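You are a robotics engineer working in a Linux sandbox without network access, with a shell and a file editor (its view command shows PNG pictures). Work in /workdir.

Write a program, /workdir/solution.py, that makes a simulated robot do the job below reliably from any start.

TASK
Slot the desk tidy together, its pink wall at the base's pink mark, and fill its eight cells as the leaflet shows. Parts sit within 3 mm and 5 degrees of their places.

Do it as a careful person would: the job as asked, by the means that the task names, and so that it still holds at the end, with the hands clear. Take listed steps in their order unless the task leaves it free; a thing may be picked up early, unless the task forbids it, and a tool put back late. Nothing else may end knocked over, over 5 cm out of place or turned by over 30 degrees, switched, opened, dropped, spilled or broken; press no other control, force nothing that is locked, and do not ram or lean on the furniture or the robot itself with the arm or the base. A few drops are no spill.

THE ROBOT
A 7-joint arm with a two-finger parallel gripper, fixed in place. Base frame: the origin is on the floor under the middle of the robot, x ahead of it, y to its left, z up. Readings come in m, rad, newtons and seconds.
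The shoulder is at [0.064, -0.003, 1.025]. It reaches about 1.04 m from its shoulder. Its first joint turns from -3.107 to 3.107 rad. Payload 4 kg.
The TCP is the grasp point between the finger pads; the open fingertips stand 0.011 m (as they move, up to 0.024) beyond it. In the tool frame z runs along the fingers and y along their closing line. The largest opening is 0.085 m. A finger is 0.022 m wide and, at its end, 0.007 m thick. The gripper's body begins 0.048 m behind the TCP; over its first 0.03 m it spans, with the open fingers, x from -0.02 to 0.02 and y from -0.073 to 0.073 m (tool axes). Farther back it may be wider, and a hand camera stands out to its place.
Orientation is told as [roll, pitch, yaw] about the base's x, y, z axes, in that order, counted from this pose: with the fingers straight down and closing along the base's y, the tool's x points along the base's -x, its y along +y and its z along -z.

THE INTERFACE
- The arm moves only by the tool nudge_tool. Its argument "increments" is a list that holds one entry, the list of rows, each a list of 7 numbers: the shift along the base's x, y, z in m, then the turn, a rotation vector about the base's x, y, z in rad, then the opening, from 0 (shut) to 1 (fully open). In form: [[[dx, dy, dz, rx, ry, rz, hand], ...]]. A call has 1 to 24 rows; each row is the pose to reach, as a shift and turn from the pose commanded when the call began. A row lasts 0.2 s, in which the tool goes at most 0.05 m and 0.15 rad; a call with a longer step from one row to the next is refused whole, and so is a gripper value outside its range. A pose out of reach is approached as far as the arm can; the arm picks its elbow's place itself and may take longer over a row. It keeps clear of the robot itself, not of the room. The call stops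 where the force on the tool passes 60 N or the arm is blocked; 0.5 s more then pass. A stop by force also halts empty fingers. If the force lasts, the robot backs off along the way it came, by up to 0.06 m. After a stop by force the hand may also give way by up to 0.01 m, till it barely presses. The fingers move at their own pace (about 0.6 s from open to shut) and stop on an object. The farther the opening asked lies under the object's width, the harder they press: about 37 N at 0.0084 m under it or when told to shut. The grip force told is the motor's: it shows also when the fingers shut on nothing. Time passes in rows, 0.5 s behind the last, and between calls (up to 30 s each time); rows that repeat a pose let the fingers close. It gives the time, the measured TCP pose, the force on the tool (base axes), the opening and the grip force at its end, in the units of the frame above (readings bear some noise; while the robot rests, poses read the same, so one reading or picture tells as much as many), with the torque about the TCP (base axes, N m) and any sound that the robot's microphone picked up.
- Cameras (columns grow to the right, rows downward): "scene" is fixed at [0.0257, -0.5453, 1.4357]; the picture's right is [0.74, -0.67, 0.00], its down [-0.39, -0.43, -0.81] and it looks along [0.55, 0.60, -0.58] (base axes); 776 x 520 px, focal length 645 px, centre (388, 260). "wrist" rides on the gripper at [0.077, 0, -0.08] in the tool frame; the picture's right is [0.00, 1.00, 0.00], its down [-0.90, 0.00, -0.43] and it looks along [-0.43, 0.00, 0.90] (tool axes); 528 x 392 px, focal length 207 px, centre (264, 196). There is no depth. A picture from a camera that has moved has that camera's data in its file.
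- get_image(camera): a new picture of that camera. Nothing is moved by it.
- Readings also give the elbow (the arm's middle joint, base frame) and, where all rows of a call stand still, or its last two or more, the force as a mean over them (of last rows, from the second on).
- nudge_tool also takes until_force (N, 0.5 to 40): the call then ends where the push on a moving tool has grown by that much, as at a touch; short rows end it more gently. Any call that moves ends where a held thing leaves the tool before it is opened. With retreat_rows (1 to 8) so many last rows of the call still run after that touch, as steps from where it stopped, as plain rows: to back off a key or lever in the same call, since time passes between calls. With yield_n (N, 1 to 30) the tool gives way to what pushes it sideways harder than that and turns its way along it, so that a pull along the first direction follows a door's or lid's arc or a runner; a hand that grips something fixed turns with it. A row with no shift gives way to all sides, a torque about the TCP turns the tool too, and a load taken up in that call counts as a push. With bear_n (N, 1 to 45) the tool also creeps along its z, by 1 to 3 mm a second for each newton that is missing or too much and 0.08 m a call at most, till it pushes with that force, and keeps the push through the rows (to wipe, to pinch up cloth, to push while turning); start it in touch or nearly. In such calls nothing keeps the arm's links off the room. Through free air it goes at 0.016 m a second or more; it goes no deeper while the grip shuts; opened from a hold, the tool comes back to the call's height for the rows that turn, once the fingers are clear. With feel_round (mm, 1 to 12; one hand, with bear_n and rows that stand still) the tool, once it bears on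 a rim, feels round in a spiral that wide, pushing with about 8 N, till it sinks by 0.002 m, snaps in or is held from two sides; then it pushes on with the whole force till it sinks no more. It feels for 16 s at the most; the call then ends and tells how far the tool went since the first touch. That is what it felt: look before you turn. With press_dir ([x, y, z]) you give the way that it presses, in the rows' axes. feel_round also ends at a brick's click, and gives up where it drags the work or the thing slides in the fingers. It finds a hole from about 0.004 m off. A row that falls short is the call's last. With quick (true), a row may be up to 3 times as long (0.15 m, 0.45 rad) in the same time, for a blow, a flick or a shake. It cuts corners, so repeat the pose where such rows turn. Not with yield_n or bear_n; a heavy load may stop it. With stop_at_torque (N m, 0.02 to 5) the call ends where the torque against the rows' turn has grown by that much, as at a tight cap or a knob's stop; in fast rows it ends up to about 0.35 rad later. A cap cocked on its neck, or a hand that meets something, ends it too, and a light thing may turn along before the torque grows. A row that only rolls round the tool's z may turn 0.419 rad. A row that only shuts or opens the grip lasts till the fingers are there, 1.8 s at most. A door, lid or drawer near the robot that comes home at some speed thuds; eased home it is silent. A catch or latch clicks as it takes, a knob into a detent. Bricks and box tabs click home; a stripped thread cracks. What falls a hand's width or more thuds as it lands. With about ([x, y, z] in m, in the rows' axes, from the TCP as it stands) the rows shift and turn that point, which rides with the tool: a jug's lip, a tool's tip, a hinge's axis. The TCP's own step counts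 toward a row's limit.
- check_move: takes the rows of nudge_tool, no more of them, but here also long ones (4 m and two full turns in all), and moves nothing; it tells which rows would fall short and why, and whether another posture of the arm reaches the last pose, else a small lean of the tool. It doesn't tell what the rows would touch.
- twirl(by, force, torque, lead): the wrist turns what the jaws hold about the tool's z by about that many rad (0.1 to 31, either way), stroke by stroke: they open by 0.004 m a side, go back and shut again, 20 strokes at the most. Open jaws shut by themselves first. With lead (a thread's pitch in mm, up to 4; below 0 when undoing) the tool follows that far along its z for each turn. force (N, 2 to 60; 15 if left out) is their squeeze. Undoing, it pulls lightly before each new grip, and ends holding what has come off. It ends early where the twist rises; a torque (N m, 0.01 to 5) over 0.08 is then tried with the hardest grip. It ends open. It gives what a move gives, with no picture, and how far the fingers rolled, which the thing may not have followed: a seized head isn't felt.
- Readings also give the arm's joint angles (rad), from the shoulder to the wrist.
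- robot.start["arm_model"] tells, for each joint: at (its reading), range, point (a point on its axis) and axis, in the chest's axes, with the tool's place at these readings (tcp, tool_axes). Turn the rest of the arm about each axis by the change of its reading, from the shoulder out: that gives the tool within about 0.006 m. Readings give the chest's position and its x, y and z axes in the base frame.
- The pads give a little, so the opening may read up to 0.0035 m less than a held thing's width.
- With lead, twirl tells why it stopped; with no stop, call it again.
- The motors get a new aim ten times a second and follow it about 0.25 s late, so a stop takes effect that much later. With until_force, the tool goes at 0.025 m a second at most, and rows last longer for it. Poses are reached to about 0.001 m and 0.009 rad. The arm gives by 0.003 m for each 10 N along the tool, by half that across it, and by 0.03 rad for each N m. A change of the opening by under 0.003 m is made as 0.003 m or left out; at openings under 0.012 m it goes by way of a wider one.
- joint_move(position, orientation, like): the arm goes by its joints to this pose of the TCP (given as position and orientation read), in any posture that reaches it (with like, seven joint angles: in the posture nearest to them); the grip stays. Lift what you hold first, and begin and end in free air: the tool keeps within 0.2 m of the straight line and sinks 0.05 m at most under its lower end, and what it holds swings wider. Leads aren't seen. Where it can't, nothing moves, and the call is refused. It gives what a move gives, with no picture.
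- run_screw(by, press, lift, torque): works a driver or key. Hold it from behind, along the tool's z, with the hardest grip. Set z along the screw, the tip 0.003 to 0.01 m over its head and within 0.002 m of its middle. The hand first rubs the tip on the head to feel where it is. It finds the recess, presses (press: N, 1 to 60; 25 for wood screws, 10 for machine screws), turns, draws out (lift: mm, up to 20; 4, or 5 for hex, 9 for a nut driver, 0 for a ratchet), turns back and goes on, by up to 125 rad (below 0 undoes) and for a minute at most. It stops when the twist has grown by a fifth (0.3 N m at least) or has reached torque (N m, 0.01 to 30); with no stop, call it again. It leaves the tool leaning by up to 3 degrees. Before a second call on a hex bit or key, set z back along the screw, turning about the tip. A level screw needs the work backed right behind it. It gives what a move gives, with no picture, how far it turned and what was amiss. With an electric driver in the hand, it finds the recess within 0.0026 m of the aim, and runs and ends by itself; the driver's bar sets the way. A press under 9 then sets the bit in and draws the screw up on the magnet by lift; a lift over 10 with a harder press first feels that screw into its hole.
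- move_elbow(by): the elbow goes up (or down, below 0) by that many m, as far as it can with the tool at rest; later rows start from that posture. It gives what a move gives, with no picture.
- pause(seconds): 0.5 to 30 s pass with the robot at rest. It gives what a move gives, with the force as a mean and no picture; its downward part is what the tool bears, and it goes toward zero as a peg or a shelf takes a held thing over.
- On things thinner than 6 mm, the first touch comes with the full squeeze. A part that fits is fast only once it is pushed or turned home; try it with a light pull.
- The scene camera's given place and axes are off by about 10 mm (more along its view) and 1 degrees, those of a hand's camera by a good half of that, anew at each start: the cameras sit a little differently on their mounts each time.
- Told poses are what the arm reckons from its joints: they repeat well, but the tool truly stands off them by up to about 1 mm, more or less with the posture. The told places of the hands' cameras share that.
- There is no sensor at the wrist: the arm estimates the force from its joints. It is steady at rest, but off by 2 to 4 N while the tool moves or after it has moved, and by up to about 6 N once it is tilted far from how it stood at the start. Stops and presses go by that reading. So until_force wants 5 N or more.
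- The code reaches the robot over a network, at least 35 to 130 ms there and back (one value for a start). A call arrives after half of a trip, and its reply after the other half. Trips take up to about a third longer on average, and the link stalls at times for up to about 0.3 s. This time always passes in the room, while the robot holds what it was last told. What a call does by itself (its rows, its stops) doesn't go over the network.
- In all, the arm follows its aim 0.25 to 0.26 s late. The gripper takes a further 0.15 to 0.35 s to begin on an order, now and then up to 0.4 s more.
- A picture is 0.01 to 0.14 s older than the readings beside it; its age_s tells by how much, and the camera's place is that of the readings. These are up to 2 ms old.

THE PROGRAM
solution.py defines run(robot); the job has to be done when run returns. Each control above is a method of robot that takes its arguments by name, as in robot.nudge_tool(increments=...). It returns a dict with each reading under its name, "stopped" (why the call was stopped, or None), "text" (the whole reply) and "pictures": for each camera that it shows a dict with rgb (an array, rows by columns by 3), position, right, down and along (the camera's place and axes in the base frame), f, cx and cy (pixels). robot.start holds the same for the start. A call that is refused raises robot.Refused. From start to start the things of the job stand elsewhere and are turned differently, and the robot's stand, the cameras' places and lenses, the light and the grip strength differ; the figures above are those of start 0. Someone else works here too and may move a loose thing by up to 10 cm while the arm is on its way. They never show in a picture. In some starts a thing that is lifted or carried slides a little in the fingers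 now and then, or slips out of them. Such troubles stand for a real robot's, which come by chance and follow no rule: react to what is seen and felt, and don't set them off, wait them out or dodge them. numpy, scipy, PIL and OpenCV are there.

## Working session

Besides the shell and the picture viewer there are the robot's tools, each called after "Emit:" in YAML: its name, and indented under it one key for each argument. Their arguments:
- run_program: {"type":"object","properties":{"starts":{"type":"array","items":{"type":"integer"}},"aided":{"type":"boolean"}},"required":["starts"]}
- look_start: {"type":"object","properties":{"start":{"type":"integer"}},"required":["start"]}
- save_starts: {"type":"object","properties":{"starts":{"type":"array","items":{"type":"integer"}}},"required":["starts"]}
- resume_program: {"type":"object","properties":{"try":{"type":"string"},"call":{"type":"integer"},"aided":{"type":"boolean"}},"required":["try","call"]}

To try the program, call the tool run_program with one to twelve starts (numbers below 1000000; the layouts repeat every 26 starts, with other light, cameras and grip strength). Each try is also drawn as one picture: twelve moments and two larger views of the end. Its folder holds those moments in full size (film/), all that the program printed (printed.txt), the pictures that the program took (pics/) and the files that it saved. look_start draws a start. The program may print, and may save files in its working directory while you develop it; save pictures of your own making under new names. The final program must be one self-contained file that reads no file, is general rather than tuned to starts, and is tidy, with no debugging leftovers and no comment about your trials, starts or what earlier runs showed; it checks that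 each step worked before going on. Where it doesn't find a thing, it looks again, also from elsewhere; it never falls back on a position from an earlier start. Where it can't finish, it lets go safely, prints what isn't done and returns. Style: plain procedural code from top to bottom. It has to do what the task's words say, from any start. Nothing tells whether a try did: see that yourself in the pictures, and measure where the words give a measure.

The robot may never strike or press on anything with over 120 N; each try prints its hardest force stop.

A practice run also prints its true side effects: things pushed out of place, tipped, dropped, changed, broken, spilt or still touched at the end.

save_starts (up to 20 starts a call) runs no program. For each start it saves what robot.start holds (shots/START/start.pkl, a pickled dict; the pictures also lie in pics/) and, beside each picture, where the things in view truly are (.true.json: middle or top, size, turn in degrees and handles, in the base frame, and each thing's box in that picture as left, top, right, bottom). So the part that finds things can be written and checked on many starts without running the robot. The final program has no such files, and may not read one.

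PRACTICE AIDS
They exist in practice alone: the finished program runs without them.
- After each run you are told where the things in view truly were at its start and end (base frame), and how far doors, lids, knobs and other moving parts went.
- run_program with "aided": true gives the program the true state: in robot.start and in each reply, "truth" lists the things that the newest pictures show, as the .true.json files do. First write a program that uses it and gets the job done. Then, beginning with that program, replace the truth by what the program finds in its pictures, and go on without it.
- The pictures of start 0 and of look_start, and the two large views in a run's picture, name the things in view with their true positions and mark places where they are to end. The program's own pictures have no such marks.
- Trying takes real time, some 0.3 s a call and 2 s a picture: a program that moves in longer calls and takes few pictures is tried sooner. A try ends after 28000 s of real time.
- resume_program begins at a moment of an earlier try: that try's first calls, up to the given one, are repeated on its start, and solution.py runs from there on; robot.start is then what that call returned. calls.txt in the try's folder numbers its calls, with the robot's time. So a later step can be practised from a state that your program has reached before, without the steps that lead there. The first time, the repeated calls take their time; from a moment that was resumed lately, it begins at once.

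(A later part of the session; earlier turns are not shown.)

```bash
cd /workdir && cat src/c_plan.py
```

```text
# ---------------------------------------------------------------- planning grips

SHOULDER, UPPER_ARM, FOREARM, WRIST = np.array([0.06, 0, 1.025]), 0.4208, 0.3143, 0.31
LONGEST_SPAN = 0.728
FULL_OPENING = 0.085
TALLEST = 0.115


def wrist_of(tool):
    return tool[:3, 3] - WRIST * tool[:3, 2] - SHOULDER


def to_numbers(tool):
    """Position, swing from upright, and the spin counted so that it never passes the last joint's stop."""
    swing = unit(np.cross((0, 0, -1), tool[:3, 2])) * np.radians(tilt(-tool[:3, 2]))
    spin, bearing = heading(Rotation.from_rotvec(-swing).apply(tool[:3, 0])), heading(wrist_of(tool))
    return np.r_[tool[:3, 3], swing[:2], np.radians(bearing + (spin - bearing + 180) % 360 - 180)]


def from_numbers(numbers):
    return twist(np.r_[numbers[:5], 0]) @ tool_pose((0, 0, 0), np.degrees(numbers[5]))


def between(start, end, step):
    """The poses from one to the other, at most a row apart."""
    a, b = to_numbers(start), to_numbers(end)
    count = int(max(np.linalg.norm(b[:3] - a[:3]) / step, np.linalg.norm(b[3:] - a[3:]) / 0.12)) + 1
    return [from_numbers(a + (b - a) * k / count) for k in range(1, count + 1)]


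def strain(tool):
    """How awkward the pose is for the arm with its elbow up; infinite if out of reach."""
    wrist = wrist_of(tool)
    span = np.linalg.norm(wrist)
    if not 0.275 < span <= LONGEST_SPAN or wrist[0] < 0.1:
        return np.inf
    across = unit(np.cross((0, 0, 1), wrist))
    dip = np.arccos((FOREARM ** 2 + span ** 2 - UPPER_ARM ** 2) / (2 * FOREARM * span))
    forearm = unit(wrist) * np.cos(dip) + np.cross(across, unit(wrist)) * np.sin(dip)
    bend = np.degrees(np.arccos(forearm @ tool[:3, 2]))
    hinge = unit(np.cross(forearm, tool[:3, 2]))
    roll = abs(np.degrees(np.arctan2(hinge @ tool[:3, 0], -hinge @ tool[:3, 1])))
    spin = abs(np.degrees(to_numbers(tool)[5]) - heading(wrist))
    if not 18 < bend < 110 or max(roll, spin) > 150 or hinge @ across < -0.55:
        return np.inf
    return (roll / 150) ** 2 + ramp(span, 0.7, LONGEST_SPAN) + ramp(span, 0.32, 0.275) + ramp(bend, 30, 18)


def drawn_in(tool):
    """The pose, shifted towards the robot if the arm is too short for it."""
    wrist = wrist_of(tool)
    excess = np.linalg.norm(wrist[:2]) - np.sqrt(LONGEST_SPAN ** 2 - wrist[2] ** 2) + 1e-6
    return shift(*(-max(excess, 0) * unit(wrist[:2])), 0) @ tool


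def known(w, *without):
    return [one for one in w.things if one.pose is not None and not any(one is o for o in without)]


def next_part(w):
    return next((one for one in w.things if not one.placed), None)


def ceiling(w):
    """The height above which the hand and its load pass over everything, even if a wall swings down in the grip."""
    tops = [apply(one.pose, one.corners)[:, 2].max() for one in known(w, w.held)]
    may_swing = w.held and w.held.is_wall and abs(w.grip[0, 3]) > 0.01
    return max([w.mat + TALLEST] + tops) + (0.074 if may_swing else 0.014)


def lowest(tool, load=np.zeros((0, 3))):
    """The lowest point of the hand and of the load, which is given in the tool's frame."""
    return apply(tool, np.vstack([hand_points(0.02), load]))[:, 2].min()


def raised(w, tool, load=np.zeros((0, 3))):
    return drawn_in(shift(0, 0, max(0, ceiling(w) - lowest(tool, load))) @ tool)


def standing(one):
    return tilt(one.pose[:3, 2]) < 30


def turns_of(one):
    """The turns about its upright that leave the thing looking the same."""
    return [turn('z', a) for a in range(0, 360, {'tube': 5, 'box': 90, 'long': 180, 'cross': 360}[one.kind])]


def level(one):
    """Rolls the model of a lying tube about its axis so that its y is level."""
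    if one.kind == 'tube' and not standing(one):
        one.pose = one.pose @ turn('z', heading(one.pose[2, :2]))


def make_grip(cost, tool, width, room=0.02, reach=None):
    """A way to hold a thing. The tool's poses, as it holds and as it reaches for it, are in the thing's frame."""
    return SimpleNamespace(cost=cost, tool=tool, reach=tool if reach is None else reach, width=width,
                           opening=min(round(width + room, 3), FULL_OPENING))


def upright_grips(one):
    """Grips from above, with which the thing can be put in its place."""
    if one.kind == 'long':
        return [make_grip((x / 24) ** 2 + lean / 40 + (27 - depth) / 12,
                          tool_pose((x * MM, 0, one.top + (24.5 - depth - lean / 20) * MM), 0, lean), one.width)
                for x in (0, -24, 24, -48) for lean in (0, 15, 30, 40, 50) for depth in (27, 19)]
    if one.kind == 'cross':
        return [make_grip(cost + lean / 20, tool_pose((x * MM, 0, z * MM), spin, lean), one.width)
                for x, z, cost in ((5.5, 60, 0), (21, 56, 4), (24, 57, 4), (27, 58, 4), (-24, 45, 5))
                for spin in (0, 180) for lean in (0, 10, 17, 24, 30)]
    back = shift(0, 0, 8 * MM - fingertip(one.width))
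    return [make_grip((32 - depth) / 12 + abs(lean) / 12 + cost,
                      tool_pose((0, 0, one.body - (depth - 8) * MM), 0, lean) @ back, one.width, room)
            for depth in (32, 27, 22, 18, 15) for lean in (0, 12, -12, 24, -24)
            for room, cost in ((0.02, 0), (0.008, 3), (0.005, 8))]


def side_grips(one, leans, shares=(0.65, 0.5, 0.8)):
    """Grips on an item that lies, at some shares of its height."""
    return [make_grip(k / 4 + (14 - depth) / 6 + abs(share - 0.6) * 3,
                      tool_pose((0, 0, share * one.body), 0, lean) @ shift(0, 0, depth * MM - fingertip(one.width)),
                      one.width)
            for k, lean in enumerate(leans) for depth in (13, 9, 6) for share in shares]


def edge_grips(one, edge, places, leans=(0, 30), angles=(0, 20, -20, 35, -35, 50, -50)):
    """Grips on an edge of a wall that leans, or lies with room for a finger under that edge.

    If the fingers come at an angle, one of them meets the edge first and tips the wall towards the other.
    """
    grips = []
    for angle, depth in itertools.product(angles, (14, 10)):
        side, slant, gap = np.sign(angle), np.radians(abs(angle)), 10 - 0.14 * abs(angle)
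        opening = gap + (6 + gap + depth * np.sin(slant)) / np.cos(slant) + abs(angle) / 12
        tipped = shift(0, 3 * side * MM, 0) @ turn('x', angle) @ shift(0, side * (gap - opening / 2) * MM, 0)
        for x, spin, lean in itertools.product(places, (0, 180), leans):
            tool = tool_pose((x * MM, 0, -depth * MM), spin, lean) @ shift(0, 0, -fingertip(one.width))
            grips.append(make_grip((x / 24) ** 2 + lean / 30 + abs(angle) / 30 + (14 - depth), edge @ tool, one.width,
                                   (opening - 6) * MM, edge @ tipped @ tool))
    return grips


def places_along(one):
    """Where along a wall it may be gripped, in mm from its middle."""
    return (0, 24, -24, 44, -44) + ((72, -72) if one.kind == 'long' else (54, -54))


def span_grips(one):
    """Grips on a wall that lies flat, with the fingertips at its top and lower edges, or at the sides of a tab."""
    spans, slope = [], np.degrees(np.arcsin(one.top_edge[2, 0]))
    for x in places_along(one):
        tab = 9 * MM * (abs(x) == 72)
        top, width = (apply(one.top_edge, np.array([(x + dx) * MM, 0, 0]))[2] + tab for dx in (0, 11))
        spans.append((abs(x) / 30, shift(x * MM, 0, top / 2 - tab) @ turn('y', -slope / 2), width))
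        if tab:
            spans.append((5, shift(x * MM, 0, -12.5 * MM) @ turn('y', 90), 24 * MM))
    grips, slants = [], itertools.product((0, 25, -25), (0, 16, -16))
    for (cost, middle, width), face, spin, (lean, side), room in itertools.product(spans, (90, -90), (0, 180), slants,
                                                                                   (0.016, 0.008)):
        depth = 2.5 * MM + np.sin(np.radians(abs(side))) * (width / 2 + 0.01)
        tool = middle @ turn('x', face) @ tool_pose((0, 0, 0), spin, lean, side) @ shift(0, 0, depth - fingertip(width))
        grips.append(make_grip(cost + abs(lean) / 25 + abs(side) / 8 + 0.016 / room, tool, width, room))
    return grips


def short_of_seat(one, tool):
    """How far above its seat a cross wall has to be let go if the fingers would meet the middle long wall."""
    fingers = apply(tool, hand_points(0.006))
    return max(0, 0.0535 - fingers[np.abs(fingers[:, 0]) < 0.004, 2].min(initial=1)) if one.kind == 'cross' else 0


def slight_opening(one):
    return round(one.width + (0.01 if one.is_wall else 0.005), 3)


def best_station(w, one, poses, tool, opening, obstacles, wanted):
    """Of some poses of the thing, each with a cost, the one that suits this pose of the tool best: (cost, pose)."""
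    best, load = (np.inf, None), apply(inverse(tool), one.corners)
    usable = [(cost + 3 * abs((p @ tool)[2, 1]) + strain(p @ tool), p) for cost, p in poses
              if abs((p @ tool)[2, 1]) < 0.8 and (p @ tool)[2, 2] < -0.45]
    for cost, p in sorted(usable, key=lambda u: u[0]):
        if cost >= best[0]:
            break
        gap = clearance(w, apply(p @ tool, hand_points(opening)), obstacles)
        if gap > 0.3 * wanted:
            cost += 4 * ramp(gap, wanted, 0.3 * wanted) ** 2 + strain(shift(0, 0, 0.04) @ p @ tool) / 2
            cost += strain(raised(w, p @ tool, load)) / 2
            best = min(best, (cost, p), key=lambda b: b[0])
    return best


def imagine(record, **changes):
    return SimpleNamespace(**{**vars(record), **changes})


def set_back(slope, one):
    """The slope, moved back if the thing lies in it, for that shows how much room there is."""
    face = slope.hull[slope.hull[:, 0].argmin()]
    gap = (apply(inverse(slope.pose) @ one.pose, one.corners) @ face[:3] + face[3]).min()
    return imagine(slope, pose=shift(np.clip(0.008 - gap, 0, 0.05), 0, 0) @ slope.pose)


def obstacles_of(w, one):
    return known(w, one, *w.ignored) + [set_back(o, one) if o.kind == 'slope' else o for o in w.scenery]


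def plan(w, one, grips, goals, seating=False):
    """The best way to take the thing to one of the goals, or None. After grips that missed, others get a chance."""
    level(one)
    obstacles, least, way = obstacles_of(w, one), np.inf, None
    starts = [(0, one.pose @ t) for t in turns_of(one)]
    for grip in grips:
        grip.cost += 2 * one.misses * w.random.random()
    for grip in sorted(grips, key=lambda g: g.cost):
        if grip.cost >= least or not goals:
            break
        wanted = 0.009 if grip.opening > slight_opening(one) else 0.004
        effort, start = best_station(w, one, starts, grip.reach, grip.opening, obstacles, wanted)
        if grip.cost + effort < least:
            if seating:
                short = short_of_seat(one, grip.tool)
                tool = shift(0, 0, short + 0.004 * bool(short)) @ grip.tool
                more, goal = best_station(w, one, goals, tool, slight_opening(one), obstacles, 0.005)
            else:
                more, goal = best_station(w, one, goals, grip.tool, grip.opening, obstacles, 0.012)
            if grip.cost + effort + more < least:
                least = grip.cost + effort + more
                way = SimpleNamespace(start=start, grip=grip, goal=goal, action='seat' if seating else 'carry')
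    return way


def seats_of(w, one):
    return [(0, w.base.pose @ one.seat @ t) for t in turns_of(one)]


def room_around(things, clouds=()):
    """A map of the table that tells how far each spot is from the things and from some clouds of points."""
    bare = np.ones(GRID.shape[:2], np.uint8)
    for points in [apply(one.pose, one.corners) for one in things] + list(clouds):
        cv2.fillConvexPoly(bare, cv2.convexHull(cells_of(points)), 0)
    return cv2.distanceTransform(bare, cv2.DIST_L2, 5) * CELL


def mat_places(w, one, rest, yaws=range(0, 360, 30)):
    """Poses, each with a cost, in which the thing has room on the mat when it rests so. The far strip is cramped."""
    waiting = [o for o in known(w, one) if o is next_part(w) or (o.is_wall and not o.placed)]
    room = np.minimum(room_around(known(w, one) + w.scenery[2:], w.reserved), room_around(waiting) - 0.02)
    room *= beyond_mat(w, GRID) < -0.008
    rest = rest @ pose(-one.middle)
    rest, places = shift(0, 0, w.mat - apply(rest, one.corners)[:, 2].min()) @ rest, []
    for yaw in yaws:
        shape = stamp([one.corners], turn('z', yaw) @ rest, 2 * int(one.radius / CELL) + 3) > 0
        gaps = cv2.erode(room, shape.astype(np.uint8))[::14, ::14]
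        for spot, gap in zip(GRID[::14, ::14][gaps > 0.015], gaps[gaps > 0.015]):
            cost = 3 * ramp(gap, 0.07, 0.015) + 2 * np.linalg.norm(spot - one.pose[:2, 3])
            cost += 3 * ramp(spot[0] - w.scenery[0].pose[0, 3], 0.05, 0.12)
            places.append((cost, shift(*spot, 0) @ turn('z', yaw) @ rest))
    return places


def rack_places(w, one):
    """Poses, each with a cost, in which a wall lies flat on a rack and its top edge juts out."""
    balance = np.array([0.005, 0, 0.027]) if one.kind == 'cross' else np.array([0, 0, 0.5 * one.top - 0.004])
    body, others, places = points_on(one.pieces, 8 * MM), known(w, one, *w.ignored), []
    for rack, end, yaw, face in itertools.product(w.scenery[2:], (0, -1, 1), range(0, 360, 90), (90, -90)):
        x = rack.middle[0] + end * (np.ptp(rack.corners[:, 0]) / 2 - 0.011)
        place = rack.pose @ shift(x, 0, rack.top + one.width / 2) @ turn('z', yaw) @ turn('x', face) @ pose(-balance)
        if clearance(w, apply(place, body), others) > 0.008:
            places.append((np.linalg.norm(place[:3, 3] - one.pose[:3, 3]) + 4 * (rack.top < 0.02), place))
    return places


def onward(w, one, places, grips):
    """The places from which the thing can be taken on with one of the grips, with what that costs."""
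    scenes = [(0, obstacles_of(w, one))]
    if one.is_wall:
        scenes.append((8, [o for o in known(w, one) if o.is_wall or o.placed] + w.scenery))
    rated = [(min(extra + best_station(w, one, [place], g.reach, g.opening, obstacles, 0.012)[0]
                  for g in grips for extra, obstacles in scenes), place[1]) for place in places]
    return [place for place in rated if place[0] < np.inf]


def plan_seat(w, one):
    """A plan to put the standing part in its seat."""
    return plan(w, one, upright_grips(one), seats_of(w, one), seating=True) if standing(one) else None


def plan_stand(w, one):
    """A plan to set the thing upright on the bare mat, a wall about the way round that it goes in."""
    if one.is_wall:
        grips = (upright_grips(one) if standing(one) else []) + edge_grips(one, one.top_edge, places_along(one))
        return plan(w, one, grips, mat_places(w, one, np.eye(4), range(-90, 91 if one.kind == 'cross' else 270, 30)))
    grips = upright_grips(one) if standing(one) else side_grips(one, (-45, -55, -37))
    return plan(w, one, grips, mat_places(w, one, np.eye(4)))


def plan_lay_item(w, one):
    """A plan to lay the item on the mat so that it can be set upright from there."""
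    grips = side_grips(one, (90, -90, 105, -105, 75, -75, 120, -120, 135, -135), (0.65, 0.5, 0.8, 0.25))
    places = [(cost, p @ turn('z', a)) for cost, p in mat_places(w, one, turn('y', 90)) for a in (0, 180)]
    then = [SimpleNamespace(reach=turn('z', a) @ g.reach, opening=g.opening)
            for g in side_grips(one, [-45])[3:4] for a in (0, 180)]
    return plan(w, one, grips, onward(imagine(w, scenery=w.scenery[1:]), one, places, then))


def plan_lay_wall(w, one):
    """A plan to lay the wall on a rack so that it can be set upright from there."""
    places = onward(w, one, rack_places(w, one), edge_grips(one, one.top_edge, [0], [0], (50, -50)))
    slanted = [(cost + 2, shift(0, 0, 0.003) @ place @ about(one.middle, turn('x', angle)))
               for cost, place in places for angle in (-16, 16)]
    return plan(w, one, span_grips(one), places + slanted)


def plan_topple(w, one):
    """A plan to take a wall by its lower edge, which points up, and let it lie down on the mat."""
    grips = edge_grips(one, turn('x', 180), places_along(one)[:5])
    grips += edge_grips(one, shift(0, 0, -9 * MM) @ turn('x', 180), places_along(one)[5:])
    return plan(w, one, grips, mat_places(w, one, turn('x', 142)))


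def push_grips(one, spot, ahead):
    """Ways to set the shut fingers against a spot on a fallen wall's edge, to push it in a level direction."""
    grips, local = [], inverse(one.pose)
    for spin, lean in [(0, 0)] + list(itertools.product((90, 180, 270), (0, 20, 35))):
        tool = tool_pose(spot - 0.012 * ahead, heading(ahead) + spin, lean) @ shift(0, 0, -fingertip(0))
        tool = shift(0, 0, spot[2] - MM - lowest(tool)) @ tool
        grips.append(make_grip(lean / 20 + strain(tool), local @ tool, 0, 0, local @ pose(-0.008 * ahead) @ tool))
    return grips


def pushed_places(w, one, ahead):
    """Poses, each with a cost, to which a fallen wall can be pushed on the mat before it meets something."""
    body = apply(one.pose, points_on(one.pieces, 6 * MM))
    gaps = [(other, min(clearance(w, body, [other]), 0.003) - MM) for other in obstacles_of(w, one)]
    for distance in np.arange(0.01, 0.11, 0.01):
        pushed = body + distance * ahead
        if beyond_mat(w, pushed).max() > max(beyond_mat(w, body).max(), 0) + MM or any(
                clearance(w, pushed, [other]) < gap for other, gap in gaps):
            return
        yield distance / 0.03, pose(distance * ahead) @ one.pose


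def plan_push(w, one, aimed=True):
    """A plan to push a fallen wall to where it can be taken, or if not aimed, just to somewhere else."""
    then, options = edge_grips(one, one.top_edge, places_along(one), [0]) + span_grips(one)[::6], []
    for edge in [] if standing(one) else one.pose @ one.edges:
        ahead = -unit(edge[:3, 2] * (1, 1, 0))
        places = list(pushed_places(w, one, ahead))[1:]
        places = onward(w, one, places, then) if aimed else [(9 * w.random.random(), p) for _, p in places]
        options += [(cost + grip.cost, grip, p) for grip in push_grips(one, edge[:3, 3], ahead) for cost, p in places]
    for _, grip, goal in sorted(options, key=lambda option: option[0]):
        tools = [shift(0, 0, 0.003) @ tool for tool in between(one.pose @ grip.reach, goal @ grip.tool, 0.01)]
        hand = np.vstack([apply(tool, hand_points(0)) for tool in [one.pose @ grip.reach] + tools])
        if max(map(strain, tools)) < np.inf and clearance(w, hand, obstacles_of(w, one)) > 0.004:
            return SimpleNamespace(start=one.pose, grip=grip, goal=goal, action='push')
    return None


def plan_aside(w, one):
    return plan_stand(w, one) or (None if one.is_wall else plan_lay_item(w, one))


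def plan_item(w, one):
    return plan_seat(w, one) or (plan_stand if standing(one) else plan_aside)(w, one)


def in_the_way(w, one, planner, walls_too):
    """Loose things without which the planner finds a way, each with the spaces that this way needs."""
    loose = sorted((o for o in known(w, one) if not o.placed and (walls_too or not o.is_wall)),
                   key=lambda o: clearance(w, apply(o.pose, o.middle)[None], [one])
                   + 0.1 * np.linalg.norm(o.pose[:3, 3] - one.pose[:3, 3]))
    if not planner(imagine(w, ignored=loose), one):
        return
    items, walls = [o for o in loose if not o.is_wall], [o for o in loose if o.is_wall]
    for ignored in [[o] for o in items[:4]] + [items] + [[o] + items for o in walls[:2]] + [loose] * walls_too:
        way = planner(imagine(w, ignored=ignored), one)
        if way:
            spaces = [apply(tool, hand_points(way.grip.opening))
                      for tool in (way.start @ way.grip.reach, way.goal @ way.grip.tool)]
            spaces = [points[points[:, 2] < w.mat + TALLEST] for points in spaces]
            spaces.append(apply(way.goal, points_on(one.pieces, 8 * MM)))
            needed = min(0.008, clearance(w, np.vstack(spaces), []))
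            yield from ((other, spaces) for other in ignored if clearance(w, np.vstack(spaces), [other]) < needed)


def plan_clearing(w, one, planner, walls_too, depth=2):
    """A plan for the thing, or else one to clear another out of its way: (thing, plan or None)."""
    way = planner(w, one)
    for other, spaces in in_the_way(w, one, planner, walls_too) if depth and not way else []:
        cleared = plan_clearing(imagine(w, reserved=w.reserved + spaces), other, plan_aside, walls_too, depth - 1)
        if cleared[1]:
            return cleared
    return one, way


def stand_in(w, one):
    """Cross walls are all alike: one that can be taken as it stands, if this one has fallen clear of the tidy."""
    body, tidy = apply(one.pose, points_on(one.pieces, 8 * MM)), [o for o in w.things if o.placed]
    if one.kind != 'cross' or standing(one) or clearance(w, body, tidy) < 0.01:
        return one
    return next((o for o in known(w, *tidy) if o.kind == 'cross' and plan_seat(w, o)), one)


def plan_next(w, one):
    """The next move that brings the part nearer to its seat. The awkward ways wait until it has been seen well."""
    planners = [plan_seat, plan_stand, plan_lay_wall, plan_topple, plan_push] if one.is_wall else [plan_item]
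    for walls_too, planner in itertools.product((False, True), planners if one.moves > 1 else planners[:1]):
        moved, way = plan_clearing(w, one, planner, walls_too)
        if way:
            return moved, way
    return one, plan_push(w, one, aimed=False) if one.is_wall and one.moves > 2 else None
```

```bash
cd /workdir && cat src/d_motion.py src/e_find.py
```

```text
# ---------------------------------------------------------------- moving

HOME = tool_pose((0.52, 0.1, 1.08), 0)
ELBOW_UP = [0.2, 0.5, 0, 1.3, 0, 1.3, 0]
FINGERS_DOWN = np.diag([-1, 1, -1])


class Setback(Exception):
    """A step didn't work; the message says how."""


def measured(w):
    return pose(w.reply['position'], Rotation.from_euler('xyz', w.reply['orientation']).as_matrix() @ FINGERS_DOWN)


def rows_for(w, poses):
    return [[[*map(float, p[:3, 3] - w.aim[:3, 3]), *map(float, untwist(p @ inverse(w.aim))[3:]),
              float(w.opening / FULL_OPENING)] for p in poses]]


def forget(one):
    one.last_seen, one.pose, one.placed = one.pose, None, False


def least_width(grip):
    return grip.width - max(0.004, 0.14 * grip.width)


def check_grip(w):
    if w.held and w.reply['grip_width'] < least_width(w.way.grip):
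        lost, w.held = w.held, None
        lost.pose = measured(w) @ inverse(w.grip)
        forget(lost)
        raise Setback(f'the {lost.name} slipped out of the fingers')


def drive(w, waypoints, touch=None, step=0.035):
    """Goes through the poses in straight lines, until a touch of so many N. Tells whether it got there."""
    poses = [p for a, b in zip([w.aim] + waypoints, waypoints) for p in between(a, b, step)]
    guard = {'until_force': touch} if touch else {}
    for k in range(0, len(poses), 22):
        batch = poses[k:k + 22]
        w.reply = w.robot.nudge_tool(increments=rows_for(w, batch + batch[-1:]), **guard)
        arrived = not w.reply['stopped'] and is_near(batch[-1], measured(w), 0.02, 0.08)
        w.aim = batch[-1] if arrived else measured(w)
        check_grip(w)
        if not arrived:
            return False
    return True


def move(w, waypoints, touch=None):
    """A move through free air. What it misses of the last pose is made up for."""
    arrived = drive(w, waypoints, touch)
    if arrived and not is_near(waypoints[-1], measured(w), 0.0015, 0.015):
        w.aim = measured(w)
        arrived = drive(w, waypoints[-1:], touch)
    if not arrived:
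        raise Setback('the arm stopped short')
    w.aim = w.aim @ twist(0.3 * untwist(inverse(w.aim) @ measured(w)))


def set_opening(w, opening, grip=None):
    """Moves the fingers and waits for them. Tells whether they came to the opening, or to the width of the grip."""
    w.opening = opening
    low, high = (least_width(grip), grip.width + 0.0025) if grip else (opening - 0.003, opening + 0.003)
    for _ in range(3):
        w.reply = w.robot.nudge_tool(increments=rows_for(w, [w.aim] * 2))
        if low < w.reply['grip_width'] < high:
            return True
    return False


def swing_home(w):
    """Goes by the joints, high above the table, into the posture with the elbow up."""
    w.reply = w.robot.joint_move(position=HOME[:3, 3].tolist(), like=ELBOW_UP,
                                 orientation=Rotation.from_matrix(HOME[:3, :3] @ FINGERS_DOWN).as_euler('xyz').tolist())
    w.aim = measured(w)


def load_of(w):
    """The held thing's corners in the tool's frame."""
    return apply(inverse(w.grip), w.held.corners) if w.held else np.zeros((0, 3))


def upright_path(w, tool, more=0.0):
    """From the pose straight up until the hand and its load are above everything."""
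    rise = raised(w, tool, load_of(w))[2, 3] - tool[2, 3] + more
    return [drawn_in(shift(0, 0, z) @ tool) for z in np.linspace(0, rise, int(rise / 0.03) + 2)]


def travel(w, goal):
    """Goes up, across above everything, and down to the pose."""
    up, down = upright_path(w, w.aim), upright_path(w, goal)[::-1]
    across = [raised(w, p, load_of(w)) for p in between(up[-1], down[0], 0.034)]
    move(w, up[1:] + across + down[1:])


def hover(w, tool):
    """Goes to where the hand and its load are above everything, straight over the pose."""
    travel(w, raised(w, tool, load_of(w)))


def look(w):
    view = make_view(w.robot.get_image(camera='wrist')['pictures']['wrist'], w.reply['grip_width'])
    w.offsets.append(view.told[:3, 3] - w.reply['position'])
    if w.held:
        w.held.pose = tool_of(w, view) @ inverse(w.grip)
    return view


# ---------------------------------------------------------------- finding things

# Tool poses to look from: x and y from what is looked at, height, spin, lean and side.
CLOSE_LOOKS = [(-0.04, 0, 0.9, 0, 0, 0), (0, -0.02, 0.9, -80, 0, 0), (-0.03, 0.02, 0.9, -30, -15, 20),
               (-0.04, -0.03, 0.9, 20, 25, -20), (0, 0.02, 0.9, 80, 0, 0)]
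ROUND_LOOKS = [(0, -0.04, 0.92, -80, 0, 0), (0.04, 0, 0.92, 0, 0, 0), (-0.14, 0, 0.92, 0, 20, 0),
               (0, 0.04, 0.92, 80, 0, 0)]
WIDE_LOOKS = [(-0.03, 0.22, 1.0, 20, 15, 0), (-0.16, 0.32, 1.02, 10, 0, 0), (-0.15, 0.02, 1.04, 0, 0, 0),
              (-0.16, -0.3, 1.02, -10, 0, 0), (-0.03, -0.38, 1.0, -10, 10, 0), (-0.03, -0.2, 1.0, -10, 10, 0)]
TABLE, MAT, BASE_TOP = 0.74, 0.746, 0.761
TIDY_SEEN = 0.4


def make_parts():
    """All parts in the leaflet's order, each with its seat in the base's frame."""
    parts = []
    for colour, height, x in (('pink', 40, -48), ('yellow', 52, 0), ('teal', 64, 48)):
        parts.append(make_long_wall(colour, height))
        parts[-1].seat = shift(x * MM, 0, 0) @ turn('z', 90)
    for number, y in enumerate((0, 96, -96, 48, -48)):
        parts.append(make_cross_wall(number + 1))
        parts[-1].seat = shift(0, y * MM, 0)
    items = {one.colour: one for one in make_items()}
    for colour, x, y in (('green', 24, 72), ('orange', 24, 24), ('purple', 24, -24), ('blue', 24, -72),
                         ('black', -24, 24), ('red', -24, 72), ('yellow', -24, -24), ('teal', -24, -72)):
        parts.append(items[colour])
        parts[-1].seat = shift(x * MM, y * MM, 0)
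    return parts


def make_scenery(w, middle, depth, length):
    """The mat, a slope that keeps the hand off what stands behind the mat, and the walls' racks."""
    mat = thing('mat', 'mat', 'wood', [block('wood', (-depth / 2, depth / 2), (-length / 2, length / 2), (-6, 0))])
    slope = thing('slope', 'slope', 'wood', [piece('wood', [(depth / 2 + x, y, z) for y in (-900, 900)
                                                            for x, z in ((-45, -100), (400, -100), (400, 640))])])
    mat.pose = slope.pose = middle
    scenery = [mat, slope]
    for one in known(w):
        if one.is_wall:
            ends, height = ((-45, 45), 22) if one.kind == 'long' else ((-31, 41), 16)
            scenery.append(thing('rack', 'rack', 'wood', [block('wood', ends, (-11.5, 11.5), (0, height))]))
            scenery[-1].pose = shift(*one.pose[:2, 3], w.mat) @ turn('z', heading(one.pose[:, 0]))
    return scenery


def lookouts(w, spot, looks):
    """The tool poses for these looks at a spot, as far as the arm gets to them."""
    tools = [raised(w, tool_pose((spot[0] + x, spot[1] + y, height), *angles)) for x, y, height, *angles in looks]
    return [tool for tool in tools if strain(tool) < np.inf]


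def look_from(w, tools):
    views = []
    for tool in tools:
        travel(w, tool)
        views.append(look(w))
    return views


def spot_base(w):
    """Looks for the base from high up, from one place after another."""
    for x, y in ((0, 0), (0.06, -0.15), (0.06, 0.15), (-0.1, -0.3), (-0.1, 0.3)):
        views = look_from(w, [shift(x, y, 0) @ HOME])
        w.offset = w.offsets[-1]
        if find_base(w, views, w.base, BASE_TOP) > 0.4:
            w.base.pose = shift(*w.base.pose[:2, 3], BASE_TOP) @ turn('z', heading(w.base.pose[:, 0]))
            return views
    raise Setback('the base was not found')


def get_bearings(w):
    """Finds the base, learns from it how the camera sits and sees colours, and finds all the parts."""
    swing_home(w)
    w.mount, w.balance = MOUNT, np.ones(3)
    views = spot_base(w)
    balance_colours(w, views, w.base)
    for place in CLOSE_LOOKS:
        views += look_from(w, lookouts(w, w.base.pose[:, 3], [place]))
        calibrate(w, views, w.base, (12, 8, 4, 3, 2))
    balance_colours(w, views, w.base)
    wide = look_from(w, lookouts(w, w.base.pose[:, 3], WIDE_LOOKS))
    w.offset = np.mean(w.offsets, axis=0)
    if calibrate(w, views + wide, w.base, (6, 4, 3, 2, 2)) < 0.4:
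        raise Setback('the camera could not be calibrated on the base')
    w.table, w.mat = TABLE + w.base.pose[2, 3] - BASE_TOP, MAT + w.base.pose[2, 3] - BASE_TOP
    w.scenery = make_scenery(w, *find_mat(w, views[:1] + wide))
    locate(w, views[:1] + wide, 0.2, any_pose=False)
    w.scenery = make_scenery(w, *find_mat(w, views[:1] + wide))
    w.base.placed = True


def overlaps(w, one):
    """Whether the thing's core reaches into the table or into another thing."""
    core = apply(one.pose, one.middle + np.linspace(0, 0.7, 5)[:, None, None] * (one.corners - one.middle))
    for other in known(w, one):
        heights = apply(inverse(other.pose), core.reshape(-1, 3)) @ other.planes[:, :3].T + other.planes[:, 3]
        if (np.maximum.reduceat(heights, other.firsts, axis=1) < 0).mean(0).sum() > (0.3 if one.is_wall else 0.1):
            return True
    return core[..., 2].min() < w.table - 3 * MM


def best_free(w, one, results):
    """The best rated of the poses in which no other thing is in its place: (rating, pose)."""
    best = (0.0, None)
    for rating, one.pose in results:
        if rating > best[0] and not overlaps(w, one):
            best = (rating, one.pose)
    one.pose = None
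    return best


def locate(w, views, least, any_pose):
    """Searches the views for all things whose place isn't known, and takes what is rated well enough."""
    for _, group in itertools.groupby([o for o in w.things if o.pose is None], lambda o: (o.kind, o.colour)):
        group = list(group)
        starts = guesses(w, views, group[0], known(w), 2 + 2 * len(group))
        starts += [w.base.pose @ o.seat for o in group if o.moves]
        starts += [o.last_seen for o in group if o.last_seen is not None]
        if any_pose and group[0].kind == 'cross':
            starts += guesses_by_notches(w, views, group[0], known(w))
        results = search(w, views, group[0], known(w), starts)
        for one in group:
            rating, place = best_free(w, one, results)
            for enough in (0.55, 0.55) if one.is_wall else (0.4,):
                if any_pose and rating < enough:
                    hunted = best_free(w, one, hunt(w, views, one, known(w)))
                    rating, place = hunted if hunted[0] > 1.3 * rating else (rating, place)
            one.pose = place if rating > least else None
            if not any_pose and one.pose is None:
                one.last_seen = w.base.pose if place is None else place
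        places = sorted((o.pose for o in group if o.pose is not None),
                        key=lambda p: np.linalg.norm(p[:3, 3] - w.base.pose[:3, 3]))
        for one, place in itertools.zip_longest(group, places):
            one.pose = place


def notice_moved(w, views):
    """Forgets the places of the loose things that the views don't show there any more, and gives these things."""
    seen = [(one, *coverage(w, nearest_views(w, views, one, len(views)), one, known(w, one)))
            for one in known(w) if not one.placed and one.doubts < 3]
    moved = [one for one, share, pixels in seen if pixels > 300 and share < 0.25]
    for one in moved:
        one.doubts += 1
        forget(one)
    return moved


def survey(w, one):
    """Looks for a lost thing: round about where it was, then all over the table, never twice from the same places."""
    move(w, upright_path(w, w.aim)[1:])
    set_opening(w, FULL_OPENING)
    aside, views = w.random.uniform(-0.025, 0.025, 4), []
    for centre, looks, least in ((one.last_seen, ROUND_LOOKS, 0.35), (w.base.pose, WIDE_LOOKS, 0.2)):
        if centre is not None and one.pose is None:
            views += look_from(w, lookouts(w, centre[:, 3] + aside, looks))
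            refit_tidy(w, views)
            notice_moved(w, views)
            locate(w, views, least, any_pose=True)
    one.last_seen = None


def move_tidy(w, place):
    """Takes the base, with all that is on it, to be at this pose."""
    motion = place @ inverse(w.base.pose)
    for one in w.things:
        if one.placed:
            one.pose = motion @ one.pose


def refit_tidy(w, views, spans=(8, 5, 3, 2)):
    """Follows the base and the parts on it, which may have been pushed a little. Gives the share of borders found."""
    frame = [one for one in w.things if one.placed and one.kind not in ('box', 'tube')]
    copies = [imagine(one) for one in frame]
    share = fit(w, views, copies, known(w, *frame), slack_of(3, 3, 0.1, yaw=1.5), spans, w.base.pose)
    if share > TIDY_SEEN:
        move_tidy(w, copies[0].pose)
    return share


def refind_tidy(w, views):
    """Follows the base and the parts on it however far they have been pushed, by the long walls if there are any."""
    before, walls = w.base.pose, [one for one in w.things if one.placed and one.kind == 'long']
    marks = [apply(one.seat, one.corners) for one in walls] or [p.corners for p in w.base.pieces[1:]]
    evidence = layer(w, views, [one.colour for one in walls] or ('hole', 'pink'), before[2, 3] + 0.03 * bool(walls))
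    yaws, tried = heading(before[:, 0]) + np.arange(-45, 46, 3), []
    for guess in [before] + propose(evidence, marks, shift(0, 0, before[2, 3]), yaws, 4, 0.004):
        move_tidy(w, guess)
        tried.append((refit_tidy(w, views, (12, 8, 5, 3, 2, 2)), w.base.pose))
    share, place = max(tried, key=lambda t: t[0])
    move_tidy(w, place if share > TIDY_SEEN else before)


def refit_held_item(w, view):
    """Finds how the item sits in the fingers. It is taken to have slid only as far as that fits the picture better."""
    one, tool, best = w.held, tool_of(w, view), (0.0, 0.0, None)
    for favour, slack, slides in (
            (1.5, slack_of(0.5, 0.3, 0.5, 0.3, 0.3, 0.5), [(0, 0, 0)]),
            (1.3, slack_of(0.7, 0.3, 3, 0.3, 0.4, 0.6), [(0, 0, 0), (0, 5, 0), (0, 10, 0)]),
            (1.0, slack_of(3, 0.3, 3, 0.3, 4, 0.6), [(0, 0, 0), (6, 0, 0), (-6, 0, 0), (0, 4, 7), (0, 4, -7)])):
        starts = [tool @ shift(x * MM, 0, z * MM) @ turn('y', pivot) @ inverse(w.grip) for x, z, pivot in slides]
        rating = best_fit(w, [view], one, known(w, one), starts, slack, (10, 6, 4, 3, 2), tool)
        best = max((favour * rating, rating, one.pose), best, key=lambda b: b[0])
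    _, rating, one.pose = best
    return rating


def refit_held_wall(w, view):
    """Finds how the wall sits in the fingers. It is seen edge on, with a step in brightness at each crease."""
    one, eye, pinch, hand = w.held, camera_of(w, view)[:3, 3], w.grip[:3, 3], make_hand(0.012)
    hand.pose, rays = tool_of(w, view), apply(one.pose, one.creases) - eye
    creases = one.creases[cast([one, hand], eye, unit(rays))[0] > np.linalg.norm(rays, axis=1) - 0.001]
    steps = np.linalg.norm(cv2.Sobel(cv2.blur(np.log(shade(w, view, 'rgb') + 40), (5, 1)), -1, 0, 1, ksize=1), axis=2)
    steps = (steps / (cv2.dilate(steps, np.ones((5, 1))) + 0.05)) ** 2
    along, down, pivot = np.mgrid[-3.5:3.6:0.25, -2:10:1 / 3, -7:7.1:0.25].reshape(3, -1)
    turns = Rotation.from_rotvec(np.outer(np.radians(pivot), (0, 1, 0))).as_matrix()
    slides = np.column_stack([along, 0 * along, -down]) * MM
    spots = (creases - pinch) @ turns.transpose(0, 2, 1) + pinch + slides[:, None]
    evidence = sample(steps, project(w, view, apply(one.pose, spots)))
    doubt = np.minimum((along / 0.8) ** 2 + (down / 0.6) ** 2 + (pivot / 0.25) ** 2,
                       13 + (along / 1.2) ** 2 + ((down - 4.5) / 2) ** 2 + (pivot / 3) ** 2)
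    best = (12 * evidence.sum(1) - doubt).argmax()
    one.pose = one.pose @ pose(slides[best]) @ about(pinch, turn('y', pivot[best]))
    return evidence[best].sum() / max(len(creases), 1)


def refit_held(w, view):
    """Brings the grip up to date. Gives a rating."""
    rating = refit_held_wall(w, view) if w.held.is_wall else refit_held_item(w, view)
    if rating > 0.15:
        w.grip = inverse(w.held.pose) @ tool_of(w, view)
    return rating


def refit_loose(w, views, one):
    """Finds exactly where a thing rests whose place is roughly known. Gives a rating by the last view."""
    tried = []
    for one.pose in [one.pose, one.pose @ turn('z', 180)][:2 if one.kind == 'cross' else 1]:
        tried.append((settle(w, views, one, known(w, one), (10, 6, 4, 3, 2)), one.pose))
    best = max(tried, key=lambda t: t[0])[1]
    return best_fit(w, views[-1:], one, known(w, one), [best], slack_of(0.3, 0.3, 0.3, 0.1, 0.1, 0.3), (2,))
```

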